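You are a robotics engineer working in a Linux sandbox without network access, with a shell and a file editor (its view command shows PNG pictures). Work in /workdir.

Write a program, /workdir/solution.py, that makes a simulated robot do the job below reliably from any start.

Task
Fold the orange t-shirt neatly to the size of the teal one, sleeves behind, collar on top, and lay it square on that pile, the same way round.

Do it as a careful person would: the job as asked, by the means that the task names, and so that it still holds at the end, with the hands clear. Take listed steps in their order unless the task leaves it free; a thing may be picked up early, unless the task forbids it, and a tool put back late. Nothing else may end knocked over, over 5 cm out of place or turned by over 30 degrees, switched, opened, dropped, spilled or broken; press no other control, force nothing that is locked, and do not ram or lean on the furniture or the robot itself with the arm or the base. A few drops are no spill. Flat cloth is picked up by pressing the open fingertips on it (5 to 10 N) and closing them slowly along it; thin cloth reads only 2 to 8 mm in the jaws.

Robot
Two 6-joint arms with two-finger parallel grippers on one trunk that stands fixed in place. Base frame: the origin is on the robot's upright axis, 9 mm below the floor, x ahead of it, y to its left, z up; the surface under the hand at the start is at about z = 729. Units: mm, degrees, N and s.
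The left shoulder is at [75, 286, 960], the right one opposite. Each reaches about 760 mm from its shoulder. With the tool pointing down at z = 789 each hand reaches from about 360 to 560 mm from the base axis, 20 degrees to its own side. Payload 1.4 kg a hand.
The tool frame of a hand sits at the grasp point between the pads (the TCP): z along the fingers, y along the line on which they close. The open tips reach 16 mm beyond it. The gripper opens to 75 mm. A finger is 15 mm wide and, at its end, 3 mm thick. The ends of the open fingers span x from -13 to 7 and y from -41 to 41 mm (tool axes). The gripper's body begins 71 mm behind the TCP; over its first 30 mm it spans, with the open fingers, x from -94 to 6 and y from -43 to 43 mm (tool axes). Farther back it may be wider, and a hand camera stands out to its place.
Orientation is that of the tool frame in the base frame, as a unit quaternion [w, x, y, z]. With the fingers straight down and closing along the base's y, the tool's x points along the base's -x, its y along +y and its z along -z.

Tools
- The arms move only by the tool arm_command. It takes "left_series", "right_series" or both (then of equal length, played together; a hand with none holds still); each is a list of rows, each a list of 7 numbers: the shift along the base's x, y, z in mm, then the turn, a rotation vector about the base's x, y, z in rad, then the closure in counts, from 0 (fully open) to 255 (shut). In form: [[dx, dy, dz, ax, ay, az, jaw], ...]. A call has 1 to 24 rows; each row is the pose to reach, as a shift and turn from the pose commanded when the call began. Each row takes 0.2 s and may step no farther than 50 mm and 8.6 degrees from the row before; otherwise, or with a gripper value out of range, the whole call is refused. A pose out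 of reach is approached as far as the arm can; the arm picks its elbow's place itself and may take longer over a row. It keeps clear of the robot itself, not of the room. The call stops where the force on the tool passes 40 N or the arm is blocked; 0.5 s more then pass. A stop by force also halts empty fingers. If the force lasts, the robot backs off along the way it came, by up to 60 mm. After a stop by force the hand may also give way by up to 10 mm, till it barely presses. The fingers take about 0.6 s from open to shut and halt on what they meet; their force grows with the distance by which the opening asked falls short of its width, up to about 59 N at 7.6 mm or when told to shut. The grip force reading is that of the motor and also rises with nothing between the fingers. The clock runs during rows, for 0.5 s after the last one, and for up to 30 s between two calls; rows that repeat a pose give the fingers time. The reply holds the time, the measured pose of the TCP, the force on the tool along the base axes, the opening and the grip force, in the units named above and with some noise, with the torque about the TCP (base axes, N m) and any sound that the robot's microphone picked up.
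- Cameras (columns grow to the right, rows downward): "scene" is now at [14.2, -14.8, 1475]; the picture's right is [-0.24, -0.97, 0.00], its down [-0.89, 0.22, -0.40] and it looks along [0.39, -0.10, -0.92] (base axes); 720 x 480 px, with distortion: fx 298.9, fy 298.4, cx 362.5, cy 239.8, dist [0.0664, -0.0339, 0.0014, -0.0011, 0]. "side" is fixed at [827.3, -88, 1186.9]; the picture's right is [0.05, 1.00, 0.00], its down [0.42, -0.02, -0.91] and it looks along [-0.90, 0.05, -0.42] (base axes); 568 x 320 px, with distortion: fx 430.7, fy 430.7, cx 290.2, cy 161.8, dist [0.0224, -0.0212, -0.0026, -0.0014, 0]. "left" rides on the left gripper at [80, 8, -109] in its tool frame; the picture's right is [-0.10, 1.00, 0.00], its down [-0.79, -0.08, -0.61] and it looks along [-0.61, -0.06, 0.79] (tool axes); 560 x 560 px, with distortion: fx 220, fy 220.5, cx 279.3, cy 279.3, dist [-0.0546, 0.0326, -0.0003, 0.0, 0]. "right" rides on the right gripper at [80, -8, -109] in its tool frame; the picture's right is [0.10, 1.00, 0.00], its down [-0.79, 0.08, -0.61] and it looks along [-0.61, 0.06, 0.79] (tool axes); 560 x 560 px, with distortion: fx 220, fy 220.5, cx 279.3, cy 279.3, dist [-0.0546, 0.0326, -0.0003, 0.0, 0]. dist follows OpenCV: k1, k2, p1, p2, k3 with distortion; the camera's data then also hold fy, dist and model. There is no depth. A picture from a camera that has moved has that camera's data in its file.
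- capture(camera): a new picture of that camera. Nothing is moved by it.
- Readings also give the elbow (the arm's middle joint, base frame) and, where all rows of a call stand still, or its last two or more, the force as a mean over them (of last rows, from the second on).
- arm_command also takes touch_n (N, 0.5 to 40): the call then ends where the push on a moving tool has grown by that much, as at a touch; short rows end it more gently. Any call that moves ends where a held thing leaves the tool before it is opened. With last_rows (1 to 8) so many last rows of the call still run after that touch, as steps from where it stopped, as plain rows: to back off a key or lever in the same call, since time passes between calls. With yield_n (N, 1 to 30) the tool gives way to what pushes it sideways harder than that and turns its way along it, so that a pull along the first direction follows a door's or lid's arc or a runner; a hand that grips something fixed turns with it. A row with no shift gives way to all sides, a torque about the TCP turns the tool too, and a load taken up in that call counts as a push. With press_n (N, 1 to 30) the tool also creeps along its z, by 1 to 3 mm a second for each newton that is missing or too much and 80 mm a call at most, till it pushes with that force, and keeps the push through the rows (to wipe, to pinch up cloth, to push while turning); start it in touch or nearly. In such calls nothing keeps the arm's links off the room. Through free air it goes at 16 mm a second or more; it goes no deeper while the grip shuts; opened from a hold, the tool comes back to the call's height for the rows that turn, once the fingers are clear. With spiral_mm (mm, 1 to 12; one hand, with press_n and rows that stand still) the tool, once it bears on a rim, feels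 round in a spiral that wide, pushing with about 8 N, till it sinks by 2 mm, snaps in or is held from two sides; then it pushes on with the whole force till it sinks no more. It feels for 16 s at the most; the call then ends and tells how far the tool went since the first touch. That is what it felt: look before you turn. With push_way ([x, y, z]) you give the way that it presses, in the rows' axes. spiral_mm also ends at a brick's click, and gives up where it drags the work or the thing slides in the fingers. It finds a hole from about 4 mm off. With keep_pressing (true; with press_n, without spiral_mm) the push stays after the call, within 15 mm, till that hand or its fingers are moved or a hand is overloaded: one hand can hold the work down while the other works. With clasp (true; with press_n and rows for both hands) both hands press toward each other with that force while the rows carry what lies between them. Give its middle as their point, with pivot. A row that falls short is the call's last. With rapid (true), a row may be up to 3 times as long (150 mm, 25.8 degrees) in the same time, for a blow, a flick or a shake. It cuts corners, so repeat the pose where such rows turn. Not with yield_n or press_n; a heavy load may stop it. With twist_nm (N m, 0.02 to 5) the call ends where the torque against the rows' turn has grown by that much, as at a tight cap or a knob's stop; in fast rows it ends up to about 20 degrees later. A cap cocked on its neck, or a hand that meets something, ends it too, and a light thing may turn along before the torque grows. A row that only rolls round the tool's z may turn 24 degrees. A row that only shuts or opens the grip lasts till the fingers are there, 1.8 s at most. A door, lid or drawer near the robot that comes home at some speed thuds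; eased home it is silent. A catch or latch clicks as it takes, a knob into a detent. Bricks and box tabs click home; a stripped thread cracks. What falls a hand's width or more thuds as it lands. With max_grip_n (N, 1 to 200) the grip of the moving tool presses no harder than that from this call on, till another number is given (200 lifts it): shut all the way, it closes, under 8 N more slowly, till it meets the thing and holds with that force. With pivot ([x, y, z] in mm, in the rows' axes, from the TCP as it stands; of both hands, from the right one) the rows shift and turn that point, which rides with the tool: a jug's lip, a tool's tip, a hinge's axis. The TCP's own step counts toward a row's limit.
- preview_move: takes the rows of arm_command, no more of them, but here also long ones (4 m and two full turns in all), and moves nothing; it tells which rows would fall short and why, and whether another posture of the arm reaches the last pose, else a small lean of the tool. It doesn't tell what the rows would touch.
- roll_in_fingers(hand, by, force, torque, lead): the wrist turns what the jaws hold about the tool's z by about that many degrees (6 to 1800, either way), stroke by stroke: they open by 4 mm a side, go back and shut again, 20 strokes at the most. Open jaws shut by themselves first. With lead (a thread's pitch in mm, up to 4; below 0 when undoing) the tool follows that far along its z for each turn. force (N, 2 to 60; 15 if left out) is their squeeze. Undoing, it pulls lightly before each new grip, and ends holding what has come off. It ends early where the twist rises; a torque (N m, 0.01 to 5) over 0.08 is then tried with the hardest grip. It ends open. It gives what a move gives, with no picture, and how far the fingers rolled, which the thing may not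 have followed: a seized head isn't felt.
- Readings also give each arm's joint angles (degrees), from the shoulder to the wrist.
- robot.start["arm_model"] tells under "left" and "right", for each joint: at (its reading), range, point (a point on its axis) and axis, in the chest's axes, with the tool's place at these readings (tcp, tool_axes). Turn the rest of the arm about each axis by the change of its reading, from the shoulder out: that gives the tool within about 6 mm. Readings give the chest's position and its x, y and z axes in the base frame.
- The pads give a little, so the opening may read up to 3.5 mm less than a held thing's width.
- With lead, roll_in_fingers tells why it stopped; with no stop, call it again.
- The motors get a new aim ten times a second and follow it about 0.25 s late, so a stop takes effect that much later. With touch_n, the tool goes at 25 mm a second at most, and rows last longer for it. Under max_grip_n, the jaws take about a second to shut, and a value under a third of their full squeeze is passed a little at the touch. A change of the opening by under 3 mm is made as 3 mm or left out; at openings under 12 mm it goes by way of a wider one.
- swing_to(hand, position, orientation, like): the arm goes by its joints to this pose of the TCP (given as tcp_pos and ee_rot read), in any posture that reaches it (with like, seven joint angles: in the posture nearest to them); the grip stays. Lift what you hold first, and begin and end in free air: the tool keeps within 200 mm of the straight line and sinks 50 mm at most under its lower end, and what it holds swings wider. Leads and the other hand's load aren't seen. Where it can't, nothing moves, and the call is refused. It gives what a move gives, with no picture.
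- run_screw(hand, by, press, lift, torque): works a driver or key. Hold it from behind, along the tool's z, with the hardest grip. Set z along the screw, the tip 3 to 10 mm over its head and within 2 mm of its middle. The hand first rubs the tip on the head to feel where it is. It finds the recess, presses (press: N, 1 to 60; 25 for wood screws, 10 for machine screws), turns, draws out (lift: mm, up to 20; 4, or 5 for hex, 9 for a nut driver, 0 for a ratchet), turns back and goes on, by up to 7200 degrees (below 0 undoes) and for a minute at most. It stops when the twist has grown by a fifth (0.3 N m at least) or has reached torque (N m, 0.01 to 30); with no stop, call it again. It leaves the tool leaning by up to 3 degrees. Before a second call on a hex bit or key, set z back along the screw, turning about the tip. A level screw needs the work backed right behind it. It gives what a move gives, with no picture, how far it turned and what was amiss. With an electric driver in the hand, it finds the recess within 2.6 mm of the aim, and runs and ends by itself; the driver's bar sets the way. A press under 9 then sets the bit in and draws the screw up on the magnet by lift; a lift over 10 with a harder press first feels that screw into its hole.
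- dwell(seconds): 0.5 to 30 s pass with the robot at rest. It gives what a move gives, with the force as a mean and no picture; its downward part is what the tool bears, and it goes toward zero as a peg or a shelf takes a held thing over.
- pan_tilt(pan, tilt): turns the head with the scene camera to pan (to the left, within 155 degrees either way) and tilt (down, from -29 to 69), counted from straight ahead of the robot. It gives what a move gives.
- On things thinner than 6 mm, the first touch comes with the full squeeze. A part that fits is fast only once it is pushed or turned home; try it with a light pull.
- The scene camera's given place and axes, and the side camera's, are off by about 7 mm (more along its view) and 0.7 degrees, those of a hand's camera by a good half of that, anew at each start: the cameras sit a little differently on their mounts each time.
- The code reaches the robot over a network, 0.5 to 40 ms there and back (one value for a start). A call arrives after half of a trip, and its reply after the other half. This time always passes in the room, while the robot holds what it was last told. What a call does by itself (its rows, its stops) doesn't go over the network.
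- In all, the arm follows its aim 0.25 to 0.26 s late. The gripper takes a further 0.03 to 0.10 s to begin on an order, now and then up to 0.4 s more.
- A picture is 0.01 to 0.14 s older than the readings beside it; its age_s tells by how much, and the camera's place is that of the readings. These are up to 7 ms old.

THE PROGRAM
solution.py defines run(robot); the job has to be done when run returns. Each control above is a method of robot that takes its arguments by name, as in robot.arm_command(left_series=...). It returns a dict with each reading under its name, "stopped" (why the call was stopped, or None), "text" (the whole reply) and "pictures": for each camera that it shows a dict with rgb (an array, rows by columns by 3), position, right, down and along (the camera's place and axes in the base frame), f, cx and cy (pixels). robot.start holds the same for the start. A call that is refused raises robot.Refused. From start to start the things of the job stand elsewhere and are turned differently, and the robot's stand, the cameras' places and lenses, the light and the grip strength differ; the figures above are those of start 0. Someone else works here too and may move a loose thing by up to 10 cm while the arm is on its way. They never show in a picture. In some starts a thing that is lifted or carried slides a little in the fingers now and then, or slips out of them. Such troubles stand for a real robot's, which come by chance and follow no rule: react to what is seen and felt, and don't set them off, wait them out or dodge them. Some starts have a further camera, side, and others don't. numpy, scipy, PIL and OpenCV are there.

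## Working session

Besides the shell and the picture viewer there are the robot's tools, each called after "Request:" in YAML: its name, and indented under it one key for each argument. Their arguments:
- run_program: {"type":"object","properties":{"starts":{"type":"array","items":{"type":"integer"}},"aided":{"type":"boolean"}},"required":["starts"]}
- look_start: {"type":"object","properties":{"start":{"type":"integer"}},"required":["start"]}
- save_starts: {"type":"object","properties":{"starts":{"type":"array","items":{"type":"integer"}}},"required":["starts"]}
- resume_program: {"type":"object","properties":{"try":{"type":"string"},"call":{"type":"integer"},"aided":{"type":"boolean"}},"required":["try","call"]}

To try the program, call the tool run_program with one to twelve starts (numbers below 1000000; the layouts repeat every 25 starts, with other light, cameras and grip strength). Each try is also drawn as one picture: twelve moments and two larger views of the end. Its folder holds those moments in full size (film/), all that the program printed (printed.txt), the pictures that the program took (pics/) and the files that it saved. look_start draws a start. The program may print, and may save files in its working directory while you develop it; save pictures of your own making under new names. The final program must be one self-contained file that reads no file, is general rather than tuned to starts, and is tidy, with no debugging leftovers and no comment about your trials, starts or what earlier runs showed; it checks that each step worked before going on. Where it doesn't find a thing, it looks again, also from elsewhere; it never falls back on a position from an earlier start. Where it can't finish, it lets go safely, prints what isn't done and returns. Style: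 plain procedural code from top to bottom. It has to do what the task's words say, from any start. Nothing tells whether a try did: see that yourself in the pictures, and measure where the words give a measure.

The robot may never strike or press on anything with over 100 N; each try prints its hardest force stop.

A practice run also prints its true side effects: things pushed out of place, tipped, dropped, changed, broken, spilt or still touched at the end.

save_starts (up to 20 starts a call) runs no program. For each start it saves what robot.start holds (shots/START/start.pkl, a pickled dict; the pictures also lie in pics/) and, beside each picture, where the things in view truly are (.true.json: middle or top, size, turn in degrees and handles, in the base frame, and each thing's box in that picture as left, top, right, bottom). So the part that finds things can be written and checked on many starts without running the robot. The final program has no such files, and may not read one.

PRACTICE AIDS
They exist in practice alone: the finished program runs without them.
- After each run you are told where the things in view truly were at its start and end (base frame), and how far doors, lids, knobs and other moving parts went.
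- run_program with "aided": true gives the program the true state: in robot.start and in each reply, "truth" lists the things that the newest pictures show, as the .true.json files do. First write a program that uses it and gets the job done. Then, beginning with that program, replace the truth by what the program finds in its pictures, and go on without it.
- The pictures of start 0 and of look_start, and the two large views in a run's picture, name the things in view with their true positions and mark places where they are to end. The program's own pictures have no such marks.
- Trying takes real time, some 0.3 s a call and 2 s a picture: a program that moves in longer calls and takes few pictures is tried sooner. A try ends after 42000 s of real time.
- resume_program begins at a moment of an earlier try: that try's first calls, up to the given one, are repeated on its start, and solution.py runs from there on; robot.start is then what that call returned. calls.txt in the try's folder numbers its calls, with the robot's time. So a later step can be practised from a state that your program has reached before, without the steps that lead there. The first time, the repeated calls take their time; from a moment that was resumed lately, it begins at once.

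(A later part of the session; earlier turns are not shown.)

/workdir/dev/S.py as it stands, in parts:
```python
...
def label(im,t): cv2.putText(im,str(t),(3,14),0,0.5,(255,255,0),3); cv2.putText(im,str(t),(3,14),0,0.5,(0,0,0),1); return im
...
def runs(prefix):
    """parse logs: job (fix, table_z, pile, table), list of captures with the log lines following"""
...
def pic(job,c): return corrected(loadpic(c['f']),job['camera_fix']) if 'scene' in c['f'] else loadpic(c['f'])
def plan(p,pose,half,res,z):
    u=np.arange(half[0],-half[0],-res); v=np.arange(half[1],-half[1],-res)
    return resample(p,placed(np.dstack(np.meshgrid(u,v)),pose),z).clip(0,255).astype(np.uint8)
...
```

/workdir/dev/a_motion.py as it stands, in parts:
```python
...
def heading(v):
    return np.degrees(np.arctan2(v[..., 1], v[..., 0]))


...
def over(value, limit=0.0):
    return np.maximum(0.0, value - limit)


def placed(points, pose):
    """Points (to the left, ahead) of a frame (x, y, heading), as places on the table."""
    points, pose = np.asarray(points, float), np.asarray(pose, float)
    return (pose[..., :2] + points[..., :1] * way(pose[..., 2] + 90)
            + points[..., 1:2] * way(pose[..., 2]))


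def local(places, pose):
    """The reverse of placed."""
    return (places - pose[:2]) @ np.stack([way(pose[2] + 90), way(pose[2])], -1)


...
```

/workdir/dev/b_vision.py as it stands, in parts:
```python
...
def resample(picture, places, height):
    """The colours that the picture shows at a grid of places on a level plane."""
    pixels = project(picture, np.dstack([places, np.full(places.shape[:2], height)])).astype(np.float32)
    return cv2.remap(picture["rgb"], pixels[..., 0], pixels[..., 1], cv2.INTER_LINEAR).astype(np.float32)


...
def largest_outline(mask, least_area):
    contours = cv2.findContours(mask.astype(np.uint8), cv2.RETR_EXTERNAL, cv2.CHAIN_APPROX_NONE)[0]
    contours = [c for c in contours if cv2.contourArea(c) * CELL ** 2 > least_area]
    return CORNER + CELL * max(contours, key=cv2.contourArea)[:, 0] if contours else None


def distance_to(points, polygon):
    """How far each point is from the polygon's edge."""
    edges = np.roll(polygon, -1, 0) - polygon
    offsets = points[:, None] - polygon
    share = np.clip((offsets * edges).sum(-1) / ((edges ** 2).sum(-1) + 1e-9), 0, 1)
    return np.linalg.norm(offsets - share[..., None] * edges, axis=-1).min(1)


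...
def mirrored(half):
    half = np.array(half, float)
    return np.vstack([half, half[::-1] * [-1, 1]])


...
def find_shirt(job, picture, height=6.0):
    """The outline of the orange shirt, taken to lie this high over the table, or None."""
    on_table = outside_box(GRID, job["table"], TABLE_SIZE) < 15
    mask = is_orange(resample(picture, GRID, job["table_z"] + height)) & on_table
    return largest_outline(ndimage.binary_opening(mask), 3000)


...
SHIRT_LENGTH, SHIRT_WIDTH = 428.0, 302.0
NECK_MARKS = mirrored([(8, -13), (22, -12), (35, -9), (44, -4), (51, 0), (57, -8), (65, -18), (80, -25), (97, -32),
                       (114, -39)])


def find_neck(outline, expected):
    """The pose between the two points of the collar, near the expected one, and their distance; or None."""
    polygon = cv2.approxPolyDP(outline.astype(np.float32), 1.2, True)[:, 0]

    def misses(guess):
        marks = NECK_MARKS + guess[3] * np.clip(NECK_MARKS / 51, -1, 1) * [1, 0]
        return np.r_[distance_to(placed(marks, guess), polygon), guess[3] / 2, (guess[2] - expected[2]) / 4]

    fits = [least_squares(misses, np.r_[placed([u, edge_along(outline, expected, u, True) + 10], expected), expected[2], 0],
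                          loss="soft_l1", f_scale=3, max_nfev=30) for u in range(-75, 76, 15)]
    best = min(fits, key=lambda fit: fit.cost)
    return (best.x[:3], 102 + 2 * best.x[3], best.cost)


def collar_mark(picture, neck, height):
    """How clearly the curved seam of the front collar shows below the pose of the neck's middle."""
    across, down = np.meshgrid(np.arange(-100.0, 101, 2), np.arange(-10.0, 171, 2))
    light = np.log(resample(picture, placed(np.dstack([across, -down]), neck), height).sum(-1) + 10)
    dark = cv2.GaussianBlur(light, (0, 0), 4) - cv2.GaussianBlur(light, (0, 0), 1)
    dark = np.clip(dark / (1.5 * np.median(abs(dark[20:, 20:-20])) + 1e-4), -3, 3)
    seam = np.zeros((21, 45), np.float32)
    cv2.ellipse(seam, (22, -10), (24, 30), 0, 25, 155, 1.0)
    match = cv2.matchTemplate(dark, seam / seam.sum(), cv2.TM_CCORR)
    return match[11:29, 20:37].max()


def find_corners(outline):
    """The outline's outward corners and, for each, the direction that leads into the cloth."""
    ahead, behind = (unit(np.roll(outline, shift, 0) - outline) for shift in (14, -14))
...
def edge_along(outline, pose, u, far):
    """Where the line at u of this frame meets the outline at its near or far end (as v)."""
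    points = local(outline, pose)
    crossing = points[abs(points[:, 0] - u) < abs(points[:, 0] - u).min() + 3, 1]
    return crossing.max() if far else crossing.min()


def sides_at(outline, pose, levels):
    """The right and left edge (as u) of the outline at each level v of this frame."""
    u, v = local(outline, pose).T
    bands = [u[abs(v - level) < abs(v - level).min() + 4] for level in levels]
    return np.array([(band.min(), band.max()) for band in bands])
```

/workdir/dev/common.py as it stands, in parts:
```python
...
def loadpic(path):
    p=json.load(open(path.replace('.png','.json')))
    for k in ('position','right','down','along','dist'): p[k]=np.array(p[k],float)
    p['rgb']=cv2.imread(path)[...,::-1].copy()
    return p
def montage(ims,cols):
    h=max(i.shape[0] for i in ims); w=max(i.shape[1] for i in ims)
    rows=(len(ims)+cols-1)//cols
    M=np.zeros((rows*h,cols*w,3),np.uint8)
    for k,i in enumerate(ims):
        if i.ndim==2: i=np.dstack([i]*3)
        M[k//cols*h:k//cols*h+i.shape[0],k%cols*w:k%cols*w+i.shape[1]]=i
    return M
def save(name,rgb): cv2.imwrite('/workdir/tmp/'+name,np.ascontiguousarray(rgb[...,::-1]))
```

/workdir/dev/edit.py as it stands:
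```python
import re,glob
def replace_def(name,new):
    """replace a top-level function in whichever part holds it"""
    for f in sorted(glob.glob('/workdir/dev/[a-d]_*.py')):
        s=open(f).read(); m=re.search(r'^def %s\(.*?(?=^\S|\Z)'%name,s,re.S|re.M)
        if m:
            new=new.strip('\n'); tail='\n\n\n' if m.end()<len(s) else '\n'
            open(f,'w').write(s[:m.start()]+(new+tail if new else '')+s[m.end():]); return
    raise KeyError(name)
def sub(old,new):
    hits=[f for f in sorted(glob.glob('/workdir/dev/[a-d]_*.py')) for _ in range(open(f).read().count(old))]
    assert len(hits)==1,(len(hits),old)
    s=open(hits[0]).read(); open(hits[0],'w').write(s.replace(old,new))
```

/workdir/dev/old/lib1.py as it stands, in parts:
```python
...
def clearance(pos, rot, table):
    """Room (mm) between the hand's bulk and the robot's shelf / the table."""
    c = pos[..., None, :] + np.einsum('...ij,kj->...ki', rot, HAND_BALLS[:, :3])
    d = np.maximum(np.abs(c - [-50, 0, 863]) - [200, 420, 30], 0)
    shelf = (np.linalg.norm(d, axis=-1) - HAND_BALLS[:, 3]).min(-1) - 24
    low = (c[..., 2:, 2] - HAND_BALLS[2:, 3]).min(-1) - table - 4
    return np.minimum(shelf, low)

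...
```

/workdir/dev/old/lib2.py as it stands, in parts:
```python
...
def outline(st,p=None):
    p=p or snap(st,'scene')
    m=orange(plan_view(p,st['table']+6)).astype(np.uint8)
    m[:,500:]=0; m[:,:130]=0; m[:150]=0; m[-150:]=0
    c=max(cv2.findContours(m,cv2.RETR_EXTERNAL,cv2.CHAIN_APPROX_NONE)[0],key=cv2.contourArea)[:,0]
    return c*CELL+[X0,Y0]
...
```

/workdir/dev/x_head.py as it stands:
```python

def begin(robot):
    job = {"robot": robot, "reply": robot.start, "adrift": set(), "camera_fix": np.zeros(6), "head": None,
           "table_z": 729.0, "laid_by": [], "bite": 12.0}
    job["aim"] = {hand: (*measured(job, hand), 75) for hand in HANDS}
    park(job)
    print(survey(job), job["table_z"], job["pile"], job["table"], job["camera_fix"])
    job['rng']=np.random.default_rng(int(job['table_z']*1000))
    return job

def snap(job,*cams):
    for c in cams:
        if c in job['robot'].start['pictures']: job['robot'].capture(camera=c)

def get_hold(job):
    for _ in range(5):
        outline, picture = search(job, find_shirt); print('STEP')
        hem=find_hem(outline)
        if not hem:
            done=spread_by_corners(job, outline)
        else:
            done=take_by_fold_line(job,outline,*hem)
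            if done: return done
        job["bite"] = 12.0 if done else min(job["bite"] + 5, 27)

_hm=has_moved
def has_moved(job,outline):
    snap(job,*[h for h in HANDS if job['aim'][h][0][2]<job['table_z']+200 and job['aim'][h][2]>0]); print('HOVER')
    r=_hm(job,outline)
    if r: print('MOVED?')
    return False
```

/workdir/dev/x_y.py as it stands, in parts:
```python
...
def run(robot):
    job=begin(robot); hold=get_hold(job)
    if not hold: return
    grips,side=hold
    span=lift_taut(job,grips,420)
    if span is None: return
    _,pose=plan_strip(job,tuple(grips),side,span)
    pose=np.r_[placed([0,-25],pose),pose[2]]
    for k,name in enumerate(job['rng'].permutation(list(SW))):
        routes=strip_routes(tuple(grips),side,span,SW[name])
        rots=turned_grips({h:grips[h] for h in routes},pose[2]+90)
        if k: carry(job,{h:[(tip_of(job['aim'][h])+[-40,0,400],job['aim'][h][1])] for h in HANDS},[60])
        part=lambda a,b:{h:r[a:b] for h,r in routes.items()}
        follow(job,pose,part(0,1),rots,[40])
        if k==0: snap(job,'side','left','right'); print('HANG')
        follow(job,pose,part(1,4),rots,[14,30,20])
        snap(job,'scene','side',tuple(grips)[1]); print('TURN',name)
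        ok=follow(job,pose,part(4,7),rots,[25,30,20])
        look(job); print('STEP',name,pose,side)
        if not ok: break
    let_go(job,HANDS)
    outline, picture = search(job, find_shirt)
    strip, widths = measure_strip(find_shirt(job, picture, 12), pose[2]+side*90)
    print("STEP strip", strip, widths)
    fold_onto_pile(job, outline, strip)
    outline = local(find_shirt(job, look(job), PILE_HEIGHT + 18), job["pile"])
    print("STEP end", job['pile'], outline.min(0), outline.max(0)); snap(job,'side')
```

```bash
cd /workdir/dev; grep '!!' ../runs/018_*/log.txt | cut -c12-300 | sed 's/out of reach, approached as far as the arm can//' | head; cat >> S.py <<'E'
def nums(l): return np.array([float(x) for x in re.findall(r'-?\d+\.?\d*',l[l.index('['):])])
def tag(c,t):
    for l in c['lines']:
        if l.startswith(t): return l
E
cat > v8.py <<'E'
from S import *
cols=[]
for j in runs(sys.argv[1]):
    z=np.zeros((1,1,3),np.uint8); col=[z,z,z]
    for c in j['steps']:
        if tag(c,'STEP neck'):
            pose=nums(tag(c,'STEP'))[:3]; col[0]=label(plan(pic(j,c),np.r_[placed([0,-110],pose),pose[2]],(250,200),1.7,j['table_z']+6),j['n'])
        if tag(c,'STEP strip'):
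            pose=nums(tag(c,'STEP'))[:3]; col[1]=plan(pic(j,c),np.r_[placed([0,-215],pose),pose[2]-90],(250,150),1.7,j['table_z']+12)
        if tag(c,'STEP end'):
            pose=nums(tag(c,'STEP'))[:3]; im=plan(pic(j,c),pose,(180,150),1.28,j['table_z']+60); r=lambda v:tuple((np.array(v)/1.28).astype(int).tolist())
            cv2.rectangle(im,r((180-92,150-111)),r((180+92,150+111)),(0,0,255)); col[2]=im
    cols.append(col)
out=[]
for k in range(0,len(cols),5): out+=[(cols[k:k+5]+[[z]*3]*5)[i][r] for r in range(3) for i in range(5)]
save('m.png',montage(out,5))
E
python3 v8.py 018
```

```text
_start0/log.txt:#77 t101.7 arm_c n3 | l [563  79 840] F[-6  4  0] w32.4 !! left hand : row 2 (row 2: the arm would meet the other arm; short by 46.0 mm and 8.0 degrees)
_start12/log.txt:#57 t68.4 arm_c n1 | l [670 424 751] F[-1  0  0] w32.5 | r [596  33 749] F[ 4  2 -1] w32.5 !! right hand : row 1 (row 1: the arm can't take that pose from this posture; short by 0.0 mm and 3.0 degrees)
_start14/log.txt:#81 t107.1 arm_c n3 | l [602  68 842] F[ 6 -4  1] w32.1 !! left hand : row 1 (row 1: the arm would meet the other arm; short by 27.0 mm and 2.0 degrees)
_start14/log.txt:#83 t108.8 arm_c n4 | l [594  70 844] F[ 7 -3 -1] w32.1 !! left hand : row 2 (row 2: the arm would meet the other arm; short by 19.0 mm and 0.0 degrees)
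_start14/log.txt:#87 t115.7 arm_c n12 | l [602  91 860] F[-10   6   0] w32.1 !! left hand : row 12 (row 12: the arm would meet the other arm; short by 29.0 mm and 2.0 degrees)
_start14/log.txt:#90 t116.7 arm_c n3 | l [602  90 860] F[-5  2  0] w32.1 !! left hand : row 1 (row 1: the arm would meet the other arm; short by 39.0 mm and 2.0 degrees)
_start14/log.txt:#92 t118.2 arm_c n4 | l [601  90 861] F[-6  4 -1] w32.1 !! left hand : row 1 (row 1: the arm would meet the other arm; short by 17.0 mm and 0.0 degrees)
_start14/log.txt:#96 t125.2 arm_c n12 | l [597  93 863] F[ 7 -5  1] w32.1 !! left hand : row 12 (row 12: the arm would meet the other arm; short by 35.0 mm and 2.0 degrees)
_start14/log.txt:#99 t126.2 arm_c n3 | l [596  95 850] F[-5  3  1] w32.1 !! left hand : row 1 (row 1: the arm would meet the other arm; short by 25.0 mm and 1.0 degrees)
_start14/log.txt:#101 t127.7 arm_c n4 | l [594  94 854] F[-5  3  0] w32.1 !! left hand : row 1 (row 1: the arm would meet the other arm; short by 9.0 mm and 0.0 degrees)
```

View /workdir/tmp/m.png

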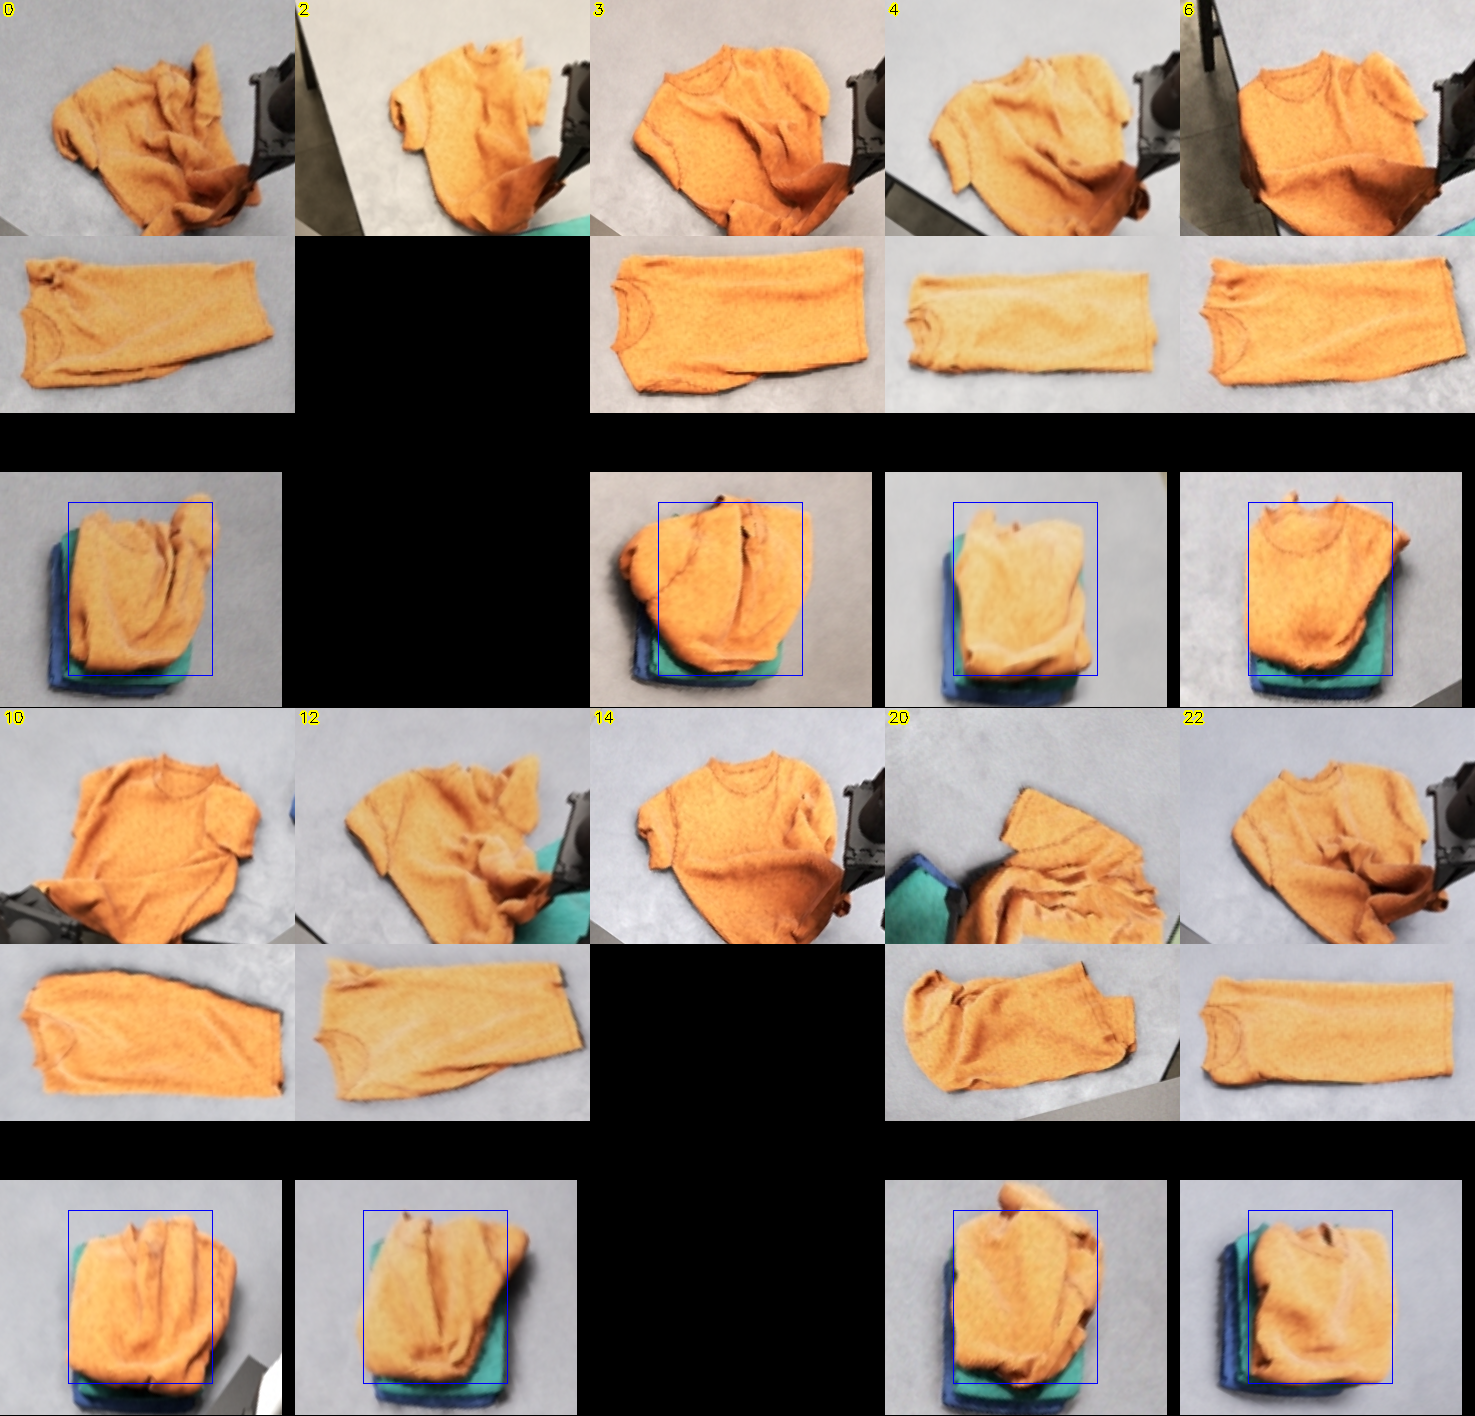

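```bash
cd /workdir/dev
cat > v9.py <<'E'
from S import *
rows=[]
for j in runs(sys.argv[1]):
    if j['n'] not in eval(sys.argv[2]): continue
    D={}
    for c in j['steps']:
        l=tag(c,'STEP')
        if re.match(r'STEP \w \[',l):
            pose=nums(l)[:3]; D[l[5]]=label(plan(pic(j,c),np.r_[placed([0,100],pose),pose[2]+180],(250,170),1.7,j['table_z']+12),'%d %s'%(j['n'],l[5]))
    rows+=[D[k] for k in sorted(D)]
save('m.png',montage(rows,5))
E
python3 v9.py 018 "[0,3,4,6,22]"; cp ../tmp/m.png ../tmp/m2.png; python3 - <<'E'
from S import *
ims=[]
for j in runs('018_start22'):
    for k,c in enumerate(j['caps']):
        if tag(c,'HANG'): ims+=[cv2.resize(loadpic(x['f'])['rgb'],None,fx=.65,fy=.65) for x in j['caps'][k-2:k+1]]
        if tag(c,'TURN'): ims+=[label(cv2.resize(loadpic(c['f'])['rgb'],None,fx=.65,fy=.65),tag(c,'TURN'))]
save('m.png',montage(ims,4))
E
ls ../runs/018_start22/film
```

```text
00_0s.png
01_17s.png
02_23s.png
03_34s.png
04_48s.png
05_71s.png
06_90s.png
07_111s.png
08_134s.png
09_157s.png
10_178s.png
11_201s.png
```

View /workdir/tmp/m2.png

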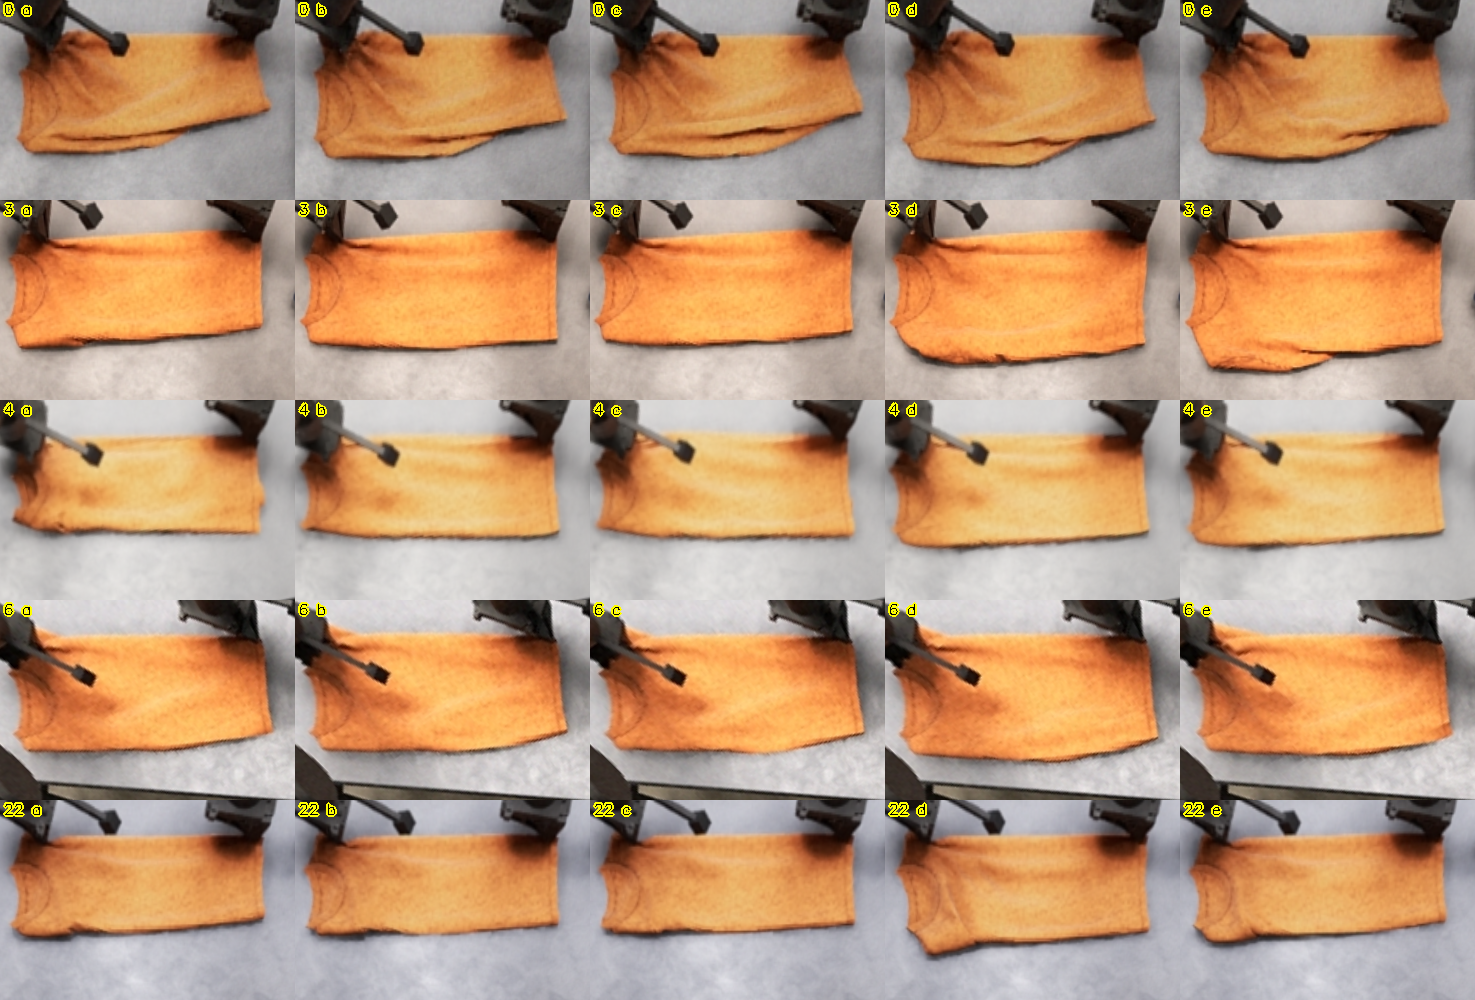

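View /workdir/tmp/m.png

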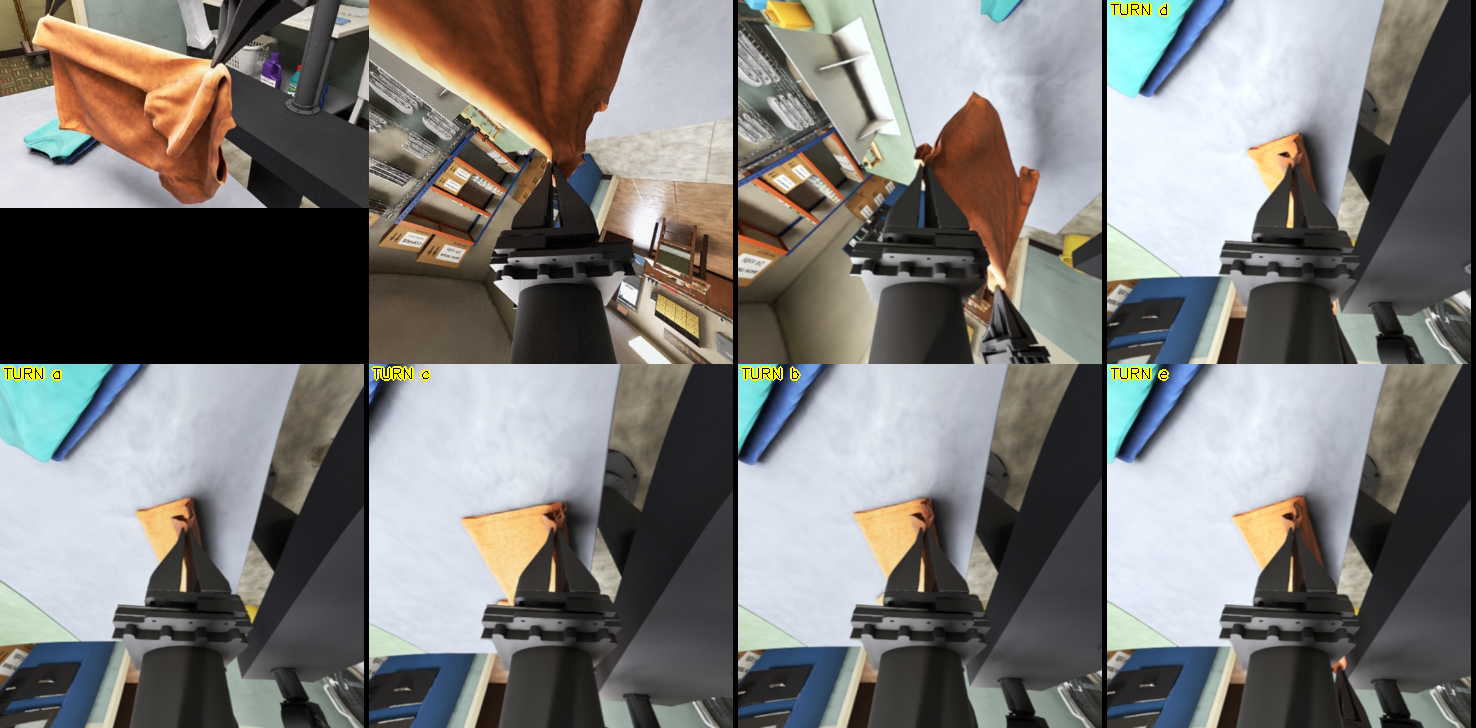

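View /workdir/runs/018_start22/film.png

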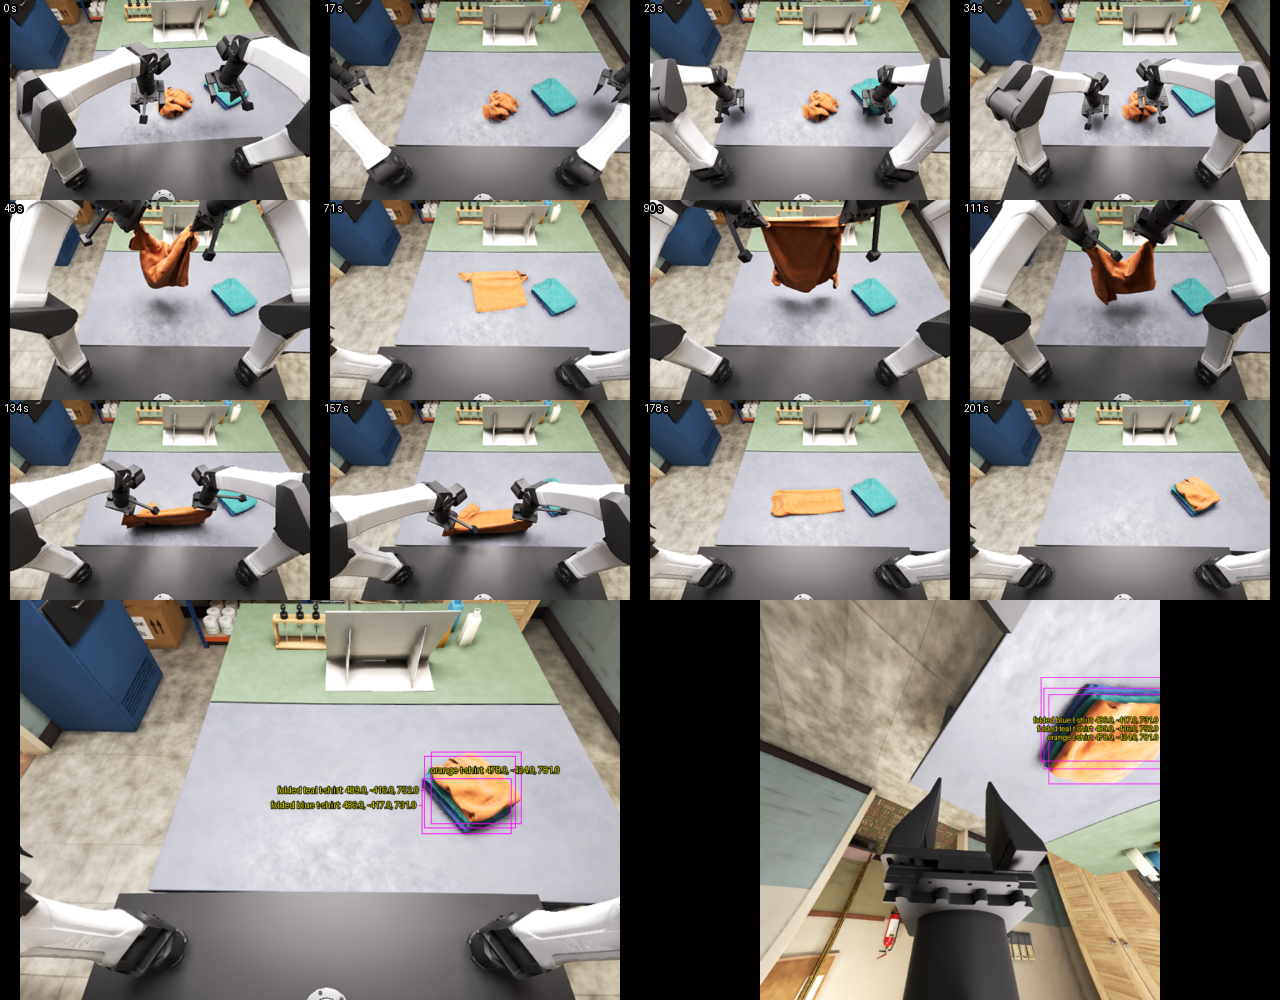

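```bash
cd /workdir/dev
python3 - <<'E'
from S import *
for j in runs('018'):
    D={}
    for c in j['steps']:
        l=tag(c,'STEP')
        if re.match(r'STEP \w \[',l):
            pose=nums(l)[:3]; side=nums(l)[3]; o=find_shirt(j,pic(j,c),12)
            D[l[5]]=[edge_along(o,pose,side*u,True) for u in (160,90,-20,-160)]+[edge_along(o,pose,-side*30,False)]
    if D: print(j['n'],' | '.join(k+' '+' '.join('%.0f'%x for x in D[k]) for k in 'abcd'),[l[13:] for c in j['caps'] for l in c['lines'] if 'lift_taut' in l],round(j['table_z']-j['caps'][0]['truth'][0][2][2]))
E
grep -A3 "TURN b" ../runs/018_start{3,4,6,22}/log.txt | cut -c9-150 | grep arm_c; grep -B3 -A22 "STEP neck" ../runs/018_start2/log.txt | grep -v capture | cut -c1-170 | head -24
```

```text
0 a 189 191 177 129 -11 | b 199 199 193 143 -9 | c 193 197 193 137 -9 | d 205 211 203 153 -9 ['415', '219', '361'] -2
3 a 181 171 169 153 -15 | b 179 183 183 171 -15 | c 177 177 173 161 -15 | d 205 209 203 185 -17 ['447', '219', '365'] -2
4 a 154 153 154 156 -7 | b 161 163 164 162 -5 | c 160 162 164 163 -7 | d 181 177 172 162 -8 ['447', '207', '370'] -1
6 a 188 188 187 167 -11 | b 187 188 188 169 -13 | c 185 187 191 171 -11 | d 195 201 205 184 -12 ['441', '217', '385'] -1
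10 a 191 197 181 141 -9 | b 199 204 172 134 -10 | c 197 202 188 158 -9 | d 209 220 197 154 -10 ['418', '227', '382'] -2
12 a 162 173 163 142 -10 | b 165 175 165 146 -9 | c 161 162 161 154 -10 | d 163 201 183 151 -10 ['420', '209', '338'] -1
20 a 178 152 139 33 -15 | b 172 150 131 31 -17 | c 176 148 143 31 -13 | d 182 158 139 33 -17 ['249', '441', '315'] -2
22 a 163 155 153 137 -7 | b 159 153 155 145 -9 | c 157 151 153 143 -9 | d 193 173 171 157 -7 ['423', '216', '373'] -2
018_start3/log.txt-#113 t146.2 arm_c n15 | l [545 154 752] F[-8  1  1] w2.8 | r [ 546 -201  753] F[-10  -1   2] w2.8
018_start4/log.txt-#114 t159.2 arm_c n15 | l [612   6 753] F[ 8 -5  0] w2.1 | r [ 551 -344  751] F[-7  1  1] w3.6
018_start6/log.txt-#106 t144.6 arm_c n15 | l [682 198 750] F[-12   1   2] w3.9 | r [ 474 -109  751] F[-5 -1  2] w3.2
018_start22/log.txt-#121 t160.8 arm_c n15 | l [523 135 748] F[-7  2  0] w2.3 | r [ 524 -225  748] F[-6 -1  1] w3.8
#75 t103.8 arm_c n10 | l [187 537 995] F[2 1 1] w31.4
#76 t105.0 arm_c n3 | r [412 -78 873] F[-7 -5 -2] w2.9
STEP neck [560. 180.  35.] -1 [-81.6   13.67]
#78 t107.8 arm_c n12 | l [544  42 902] F[-1  0  0] w31.4 !! left hand out of reach, approached as far as the arm can: row 11 (row 11: the arm would meet the other arm; sh
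#79 t110.4 arm_c n10 | l [194 544 992] F[3 4 2] w31.4
#80 t111.1 swing n0 | l [188 541 995] F[2 4 3] w31.4
<< pinch l [514. -80.] yaw-5 lean30 False
STEP neck [560. 180.  35.] -1 [-81.6   13.67]
#82 t114.0 arm_c n12 | l [545  42 902] F[-9  6 -2] w31.4 !! left hand out of reach, approached as far as the arm can: row 11 (row 11: the arm would meet the other arm; sh
#83 t116.6 arm_c n10 | l [189 544 989] F[2 3 2] w31.4
#84 t117.3 swing n0 | l [186 539 992] F[ 0 -1 -2] w31.4
<< pinch l [508. -84.] yaw-10 lean30 False
STEP neck [560. 180.  35.] -1 [-81.6   13.67]
#86 t120.1 arm_c n12 | l [547  50 908] F[-7  4 -2] w31.4 !! left hand out of reach, approached as far as the arm can: row 11 (row 11: the arm would meet the other arm; sh
#87 t123.1 arm_c n11 | l [188 546 990] F[3 3 3] w31.4
#88 t123.8 swing n0 | l [187 541 994] F[1 0 1] w31.4
<< pinch l [504. -87.] yaw-15 lean30 False
>> set_down
#89 t124.5 arm_c n1 | l [187 540 994] F[0 1 0] w31.4
#90 t126.0 arm_c n5 | l [ 284  531 1056] F[-4 -4 -5] w31.4
#91 t127.1 arm_c n3 | l [189 538 996] F[3 4 2] w31.4
#92 t132.8 arm_c n24 | r [ 572 -258  815] F[1 0 2] w2.8
#93 t133.9 arm_c n3 | r [ 577 -298  762] F[-6  1  2] w2.8
#94 t134.8 arm_c n1 | r [ 576 -298  760] F[-6  0  1] w31.8
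```

```bash
cd /workdir/dev && python3 - <<'E'
from edit import *
sub('''NECK_MARKS = mirrored([(8, -13), (22, -12), (35, -9), (44, -4), (51, 0), (57, -8), (65, -18), (80, -25), (97, -32),
                       (114, -39)])
''','''NECK_MARKS = mirrored([(6, -12), (18, -11), (29, -9), (39, -4), (47, 0), (54, -7), (62, -15), (76, -19), (92, -23),
                       (108, -27)])
''')
replace_def('find_neck','''
def find_neck(outline, expected):
    """The pose between the two points of the collar, near the expected one, and their distance; or None."""
    polygon = cv2.approxPolyDP(outline.astype(np.float32), 1.2, True)[:, 0]
    level = edge_along(outline, expected, 0, True)
    middle = sides_at(outline, expected, level - np.array([80, 110, 140])).mean()

    def misses(guess):
        widening, left_slope, right_slope = guess[3:]
        u, v = NECK_MARKS.T
        marks = np.c_[u + widening * np.clip(u / 47, -1, 1), v + (left_slope * over(u, 60) + right_slope * over(-u, 60)) / 50]
        return np.r_[distance_to(placed(marks, guess), polygon), guess[3:] / 3, (guess[2] - expected[2]) / 4,
                     np.full(4, (local(guess[:2], expected)[0] - middle) / 12)]

    fits = [least_squares(misses, np.r_[placed([u, edge_along(outline, expected, u, True) + 10], expected), expected[2], 0, 0, 0],
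                          loss="soft_l1", f_scale=3, max_nfev=30) for u in middle + np.arange(-45, 46, 15)]
    best = min(fits, key=lambda fit: fit.cost)
    return (best.x[:3], 94 + 2 * best.x[3], best.cost)
''')
replace_def('collar_mark','''
def collar_mark(picture, neck, height):
    """How clearly the deep seam of the front collar shows below the pose between the collar's points."""
    across, down = np.meshgrid(np.arange(-100.0, 101, 2), np.arange(0.0, 141, 2))
    light = np.log(resample(picture, placed(np.dstack([across, -down]), neck), height).sum(-1) + 10)
    dark = cv2.GaussianBlur(light, (0, 0), 2.5) - cv2.GaussianBlur(light, (0, 0), 1)
    dark = np.tanh(dark / (3 * np.median(abs(dark[15:, 20:-20])) + 1e-4))
    marks = []
    for width, depth in itertools.product((19, 21, 23, 25), (18, 24, 30)):
        seam = np.zeros((19, 51), np.float32)
        cv2.ellipse(seam, (25, 18 - depth), (width, depth), 0, 0, 180, 1.0)
        marks.append(cv2.matchTemplate(dark, seam / seam.sum(), cv2.TM_CCORR)[10:26, 19:32].max())
    return max(marks)
''')
sub("return largest_outline(ndimage.binary_opening(mask), 3000)","return largest_outline(ndimage.binary_opening(mask, np.ones((2, 2))), 3000)")
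E
cat > v6.py <<'E'
from S import *
ims=[]
for j in sum([list(runs(r)) for r in sys.argv[1].split(',')],[]):
    for k,c in enumerate(j['steps']):
        T=c['truth']; hem=np.array(T[0][:2])[:,:2]; neck=np.array(T[1][:2]); d=neck-hem.mean(0)
        isA=tag(c,'STEP A') or tag(c,'STEP neck')
        if not isA and (np.linalg.norm(d)<335 or np.linalg.norm(hem[0]-hem[1])<250 or j['n'] in(16,19,17) or d[0]<0): continue
        p=pic(j,c); o=find_shirt(j,p); ex=np.r_[neck,heading(d) if not isA else nums(isA)[2]]
        pose,w,cost=find_neck(o,ex); mk=collar_mark(p,pose,j['table_z']+6)
        vp=np.r_[placed([0,-40],ex),ex[2]]; im=plan(p,vp,(170,85),1.7,j['table_z']+6); px=lambda P:tuple(((np.array([170,85])-local(np.array(P),vp))/1.7).round().astype(int).tolist())
        for s in(1,-1): cv2.circle(im,px(placed([s*w/2,0],pose)),2,(0,0,255),1)
        ims.append(label(im,'%d.%d c%.0f m%.2f w%d'%(j['n'],k,cost,mk,w)))
save('m.png',montage(ims,7))
E
python3 v6.py 016,017,018
```

```text
(no output)
```

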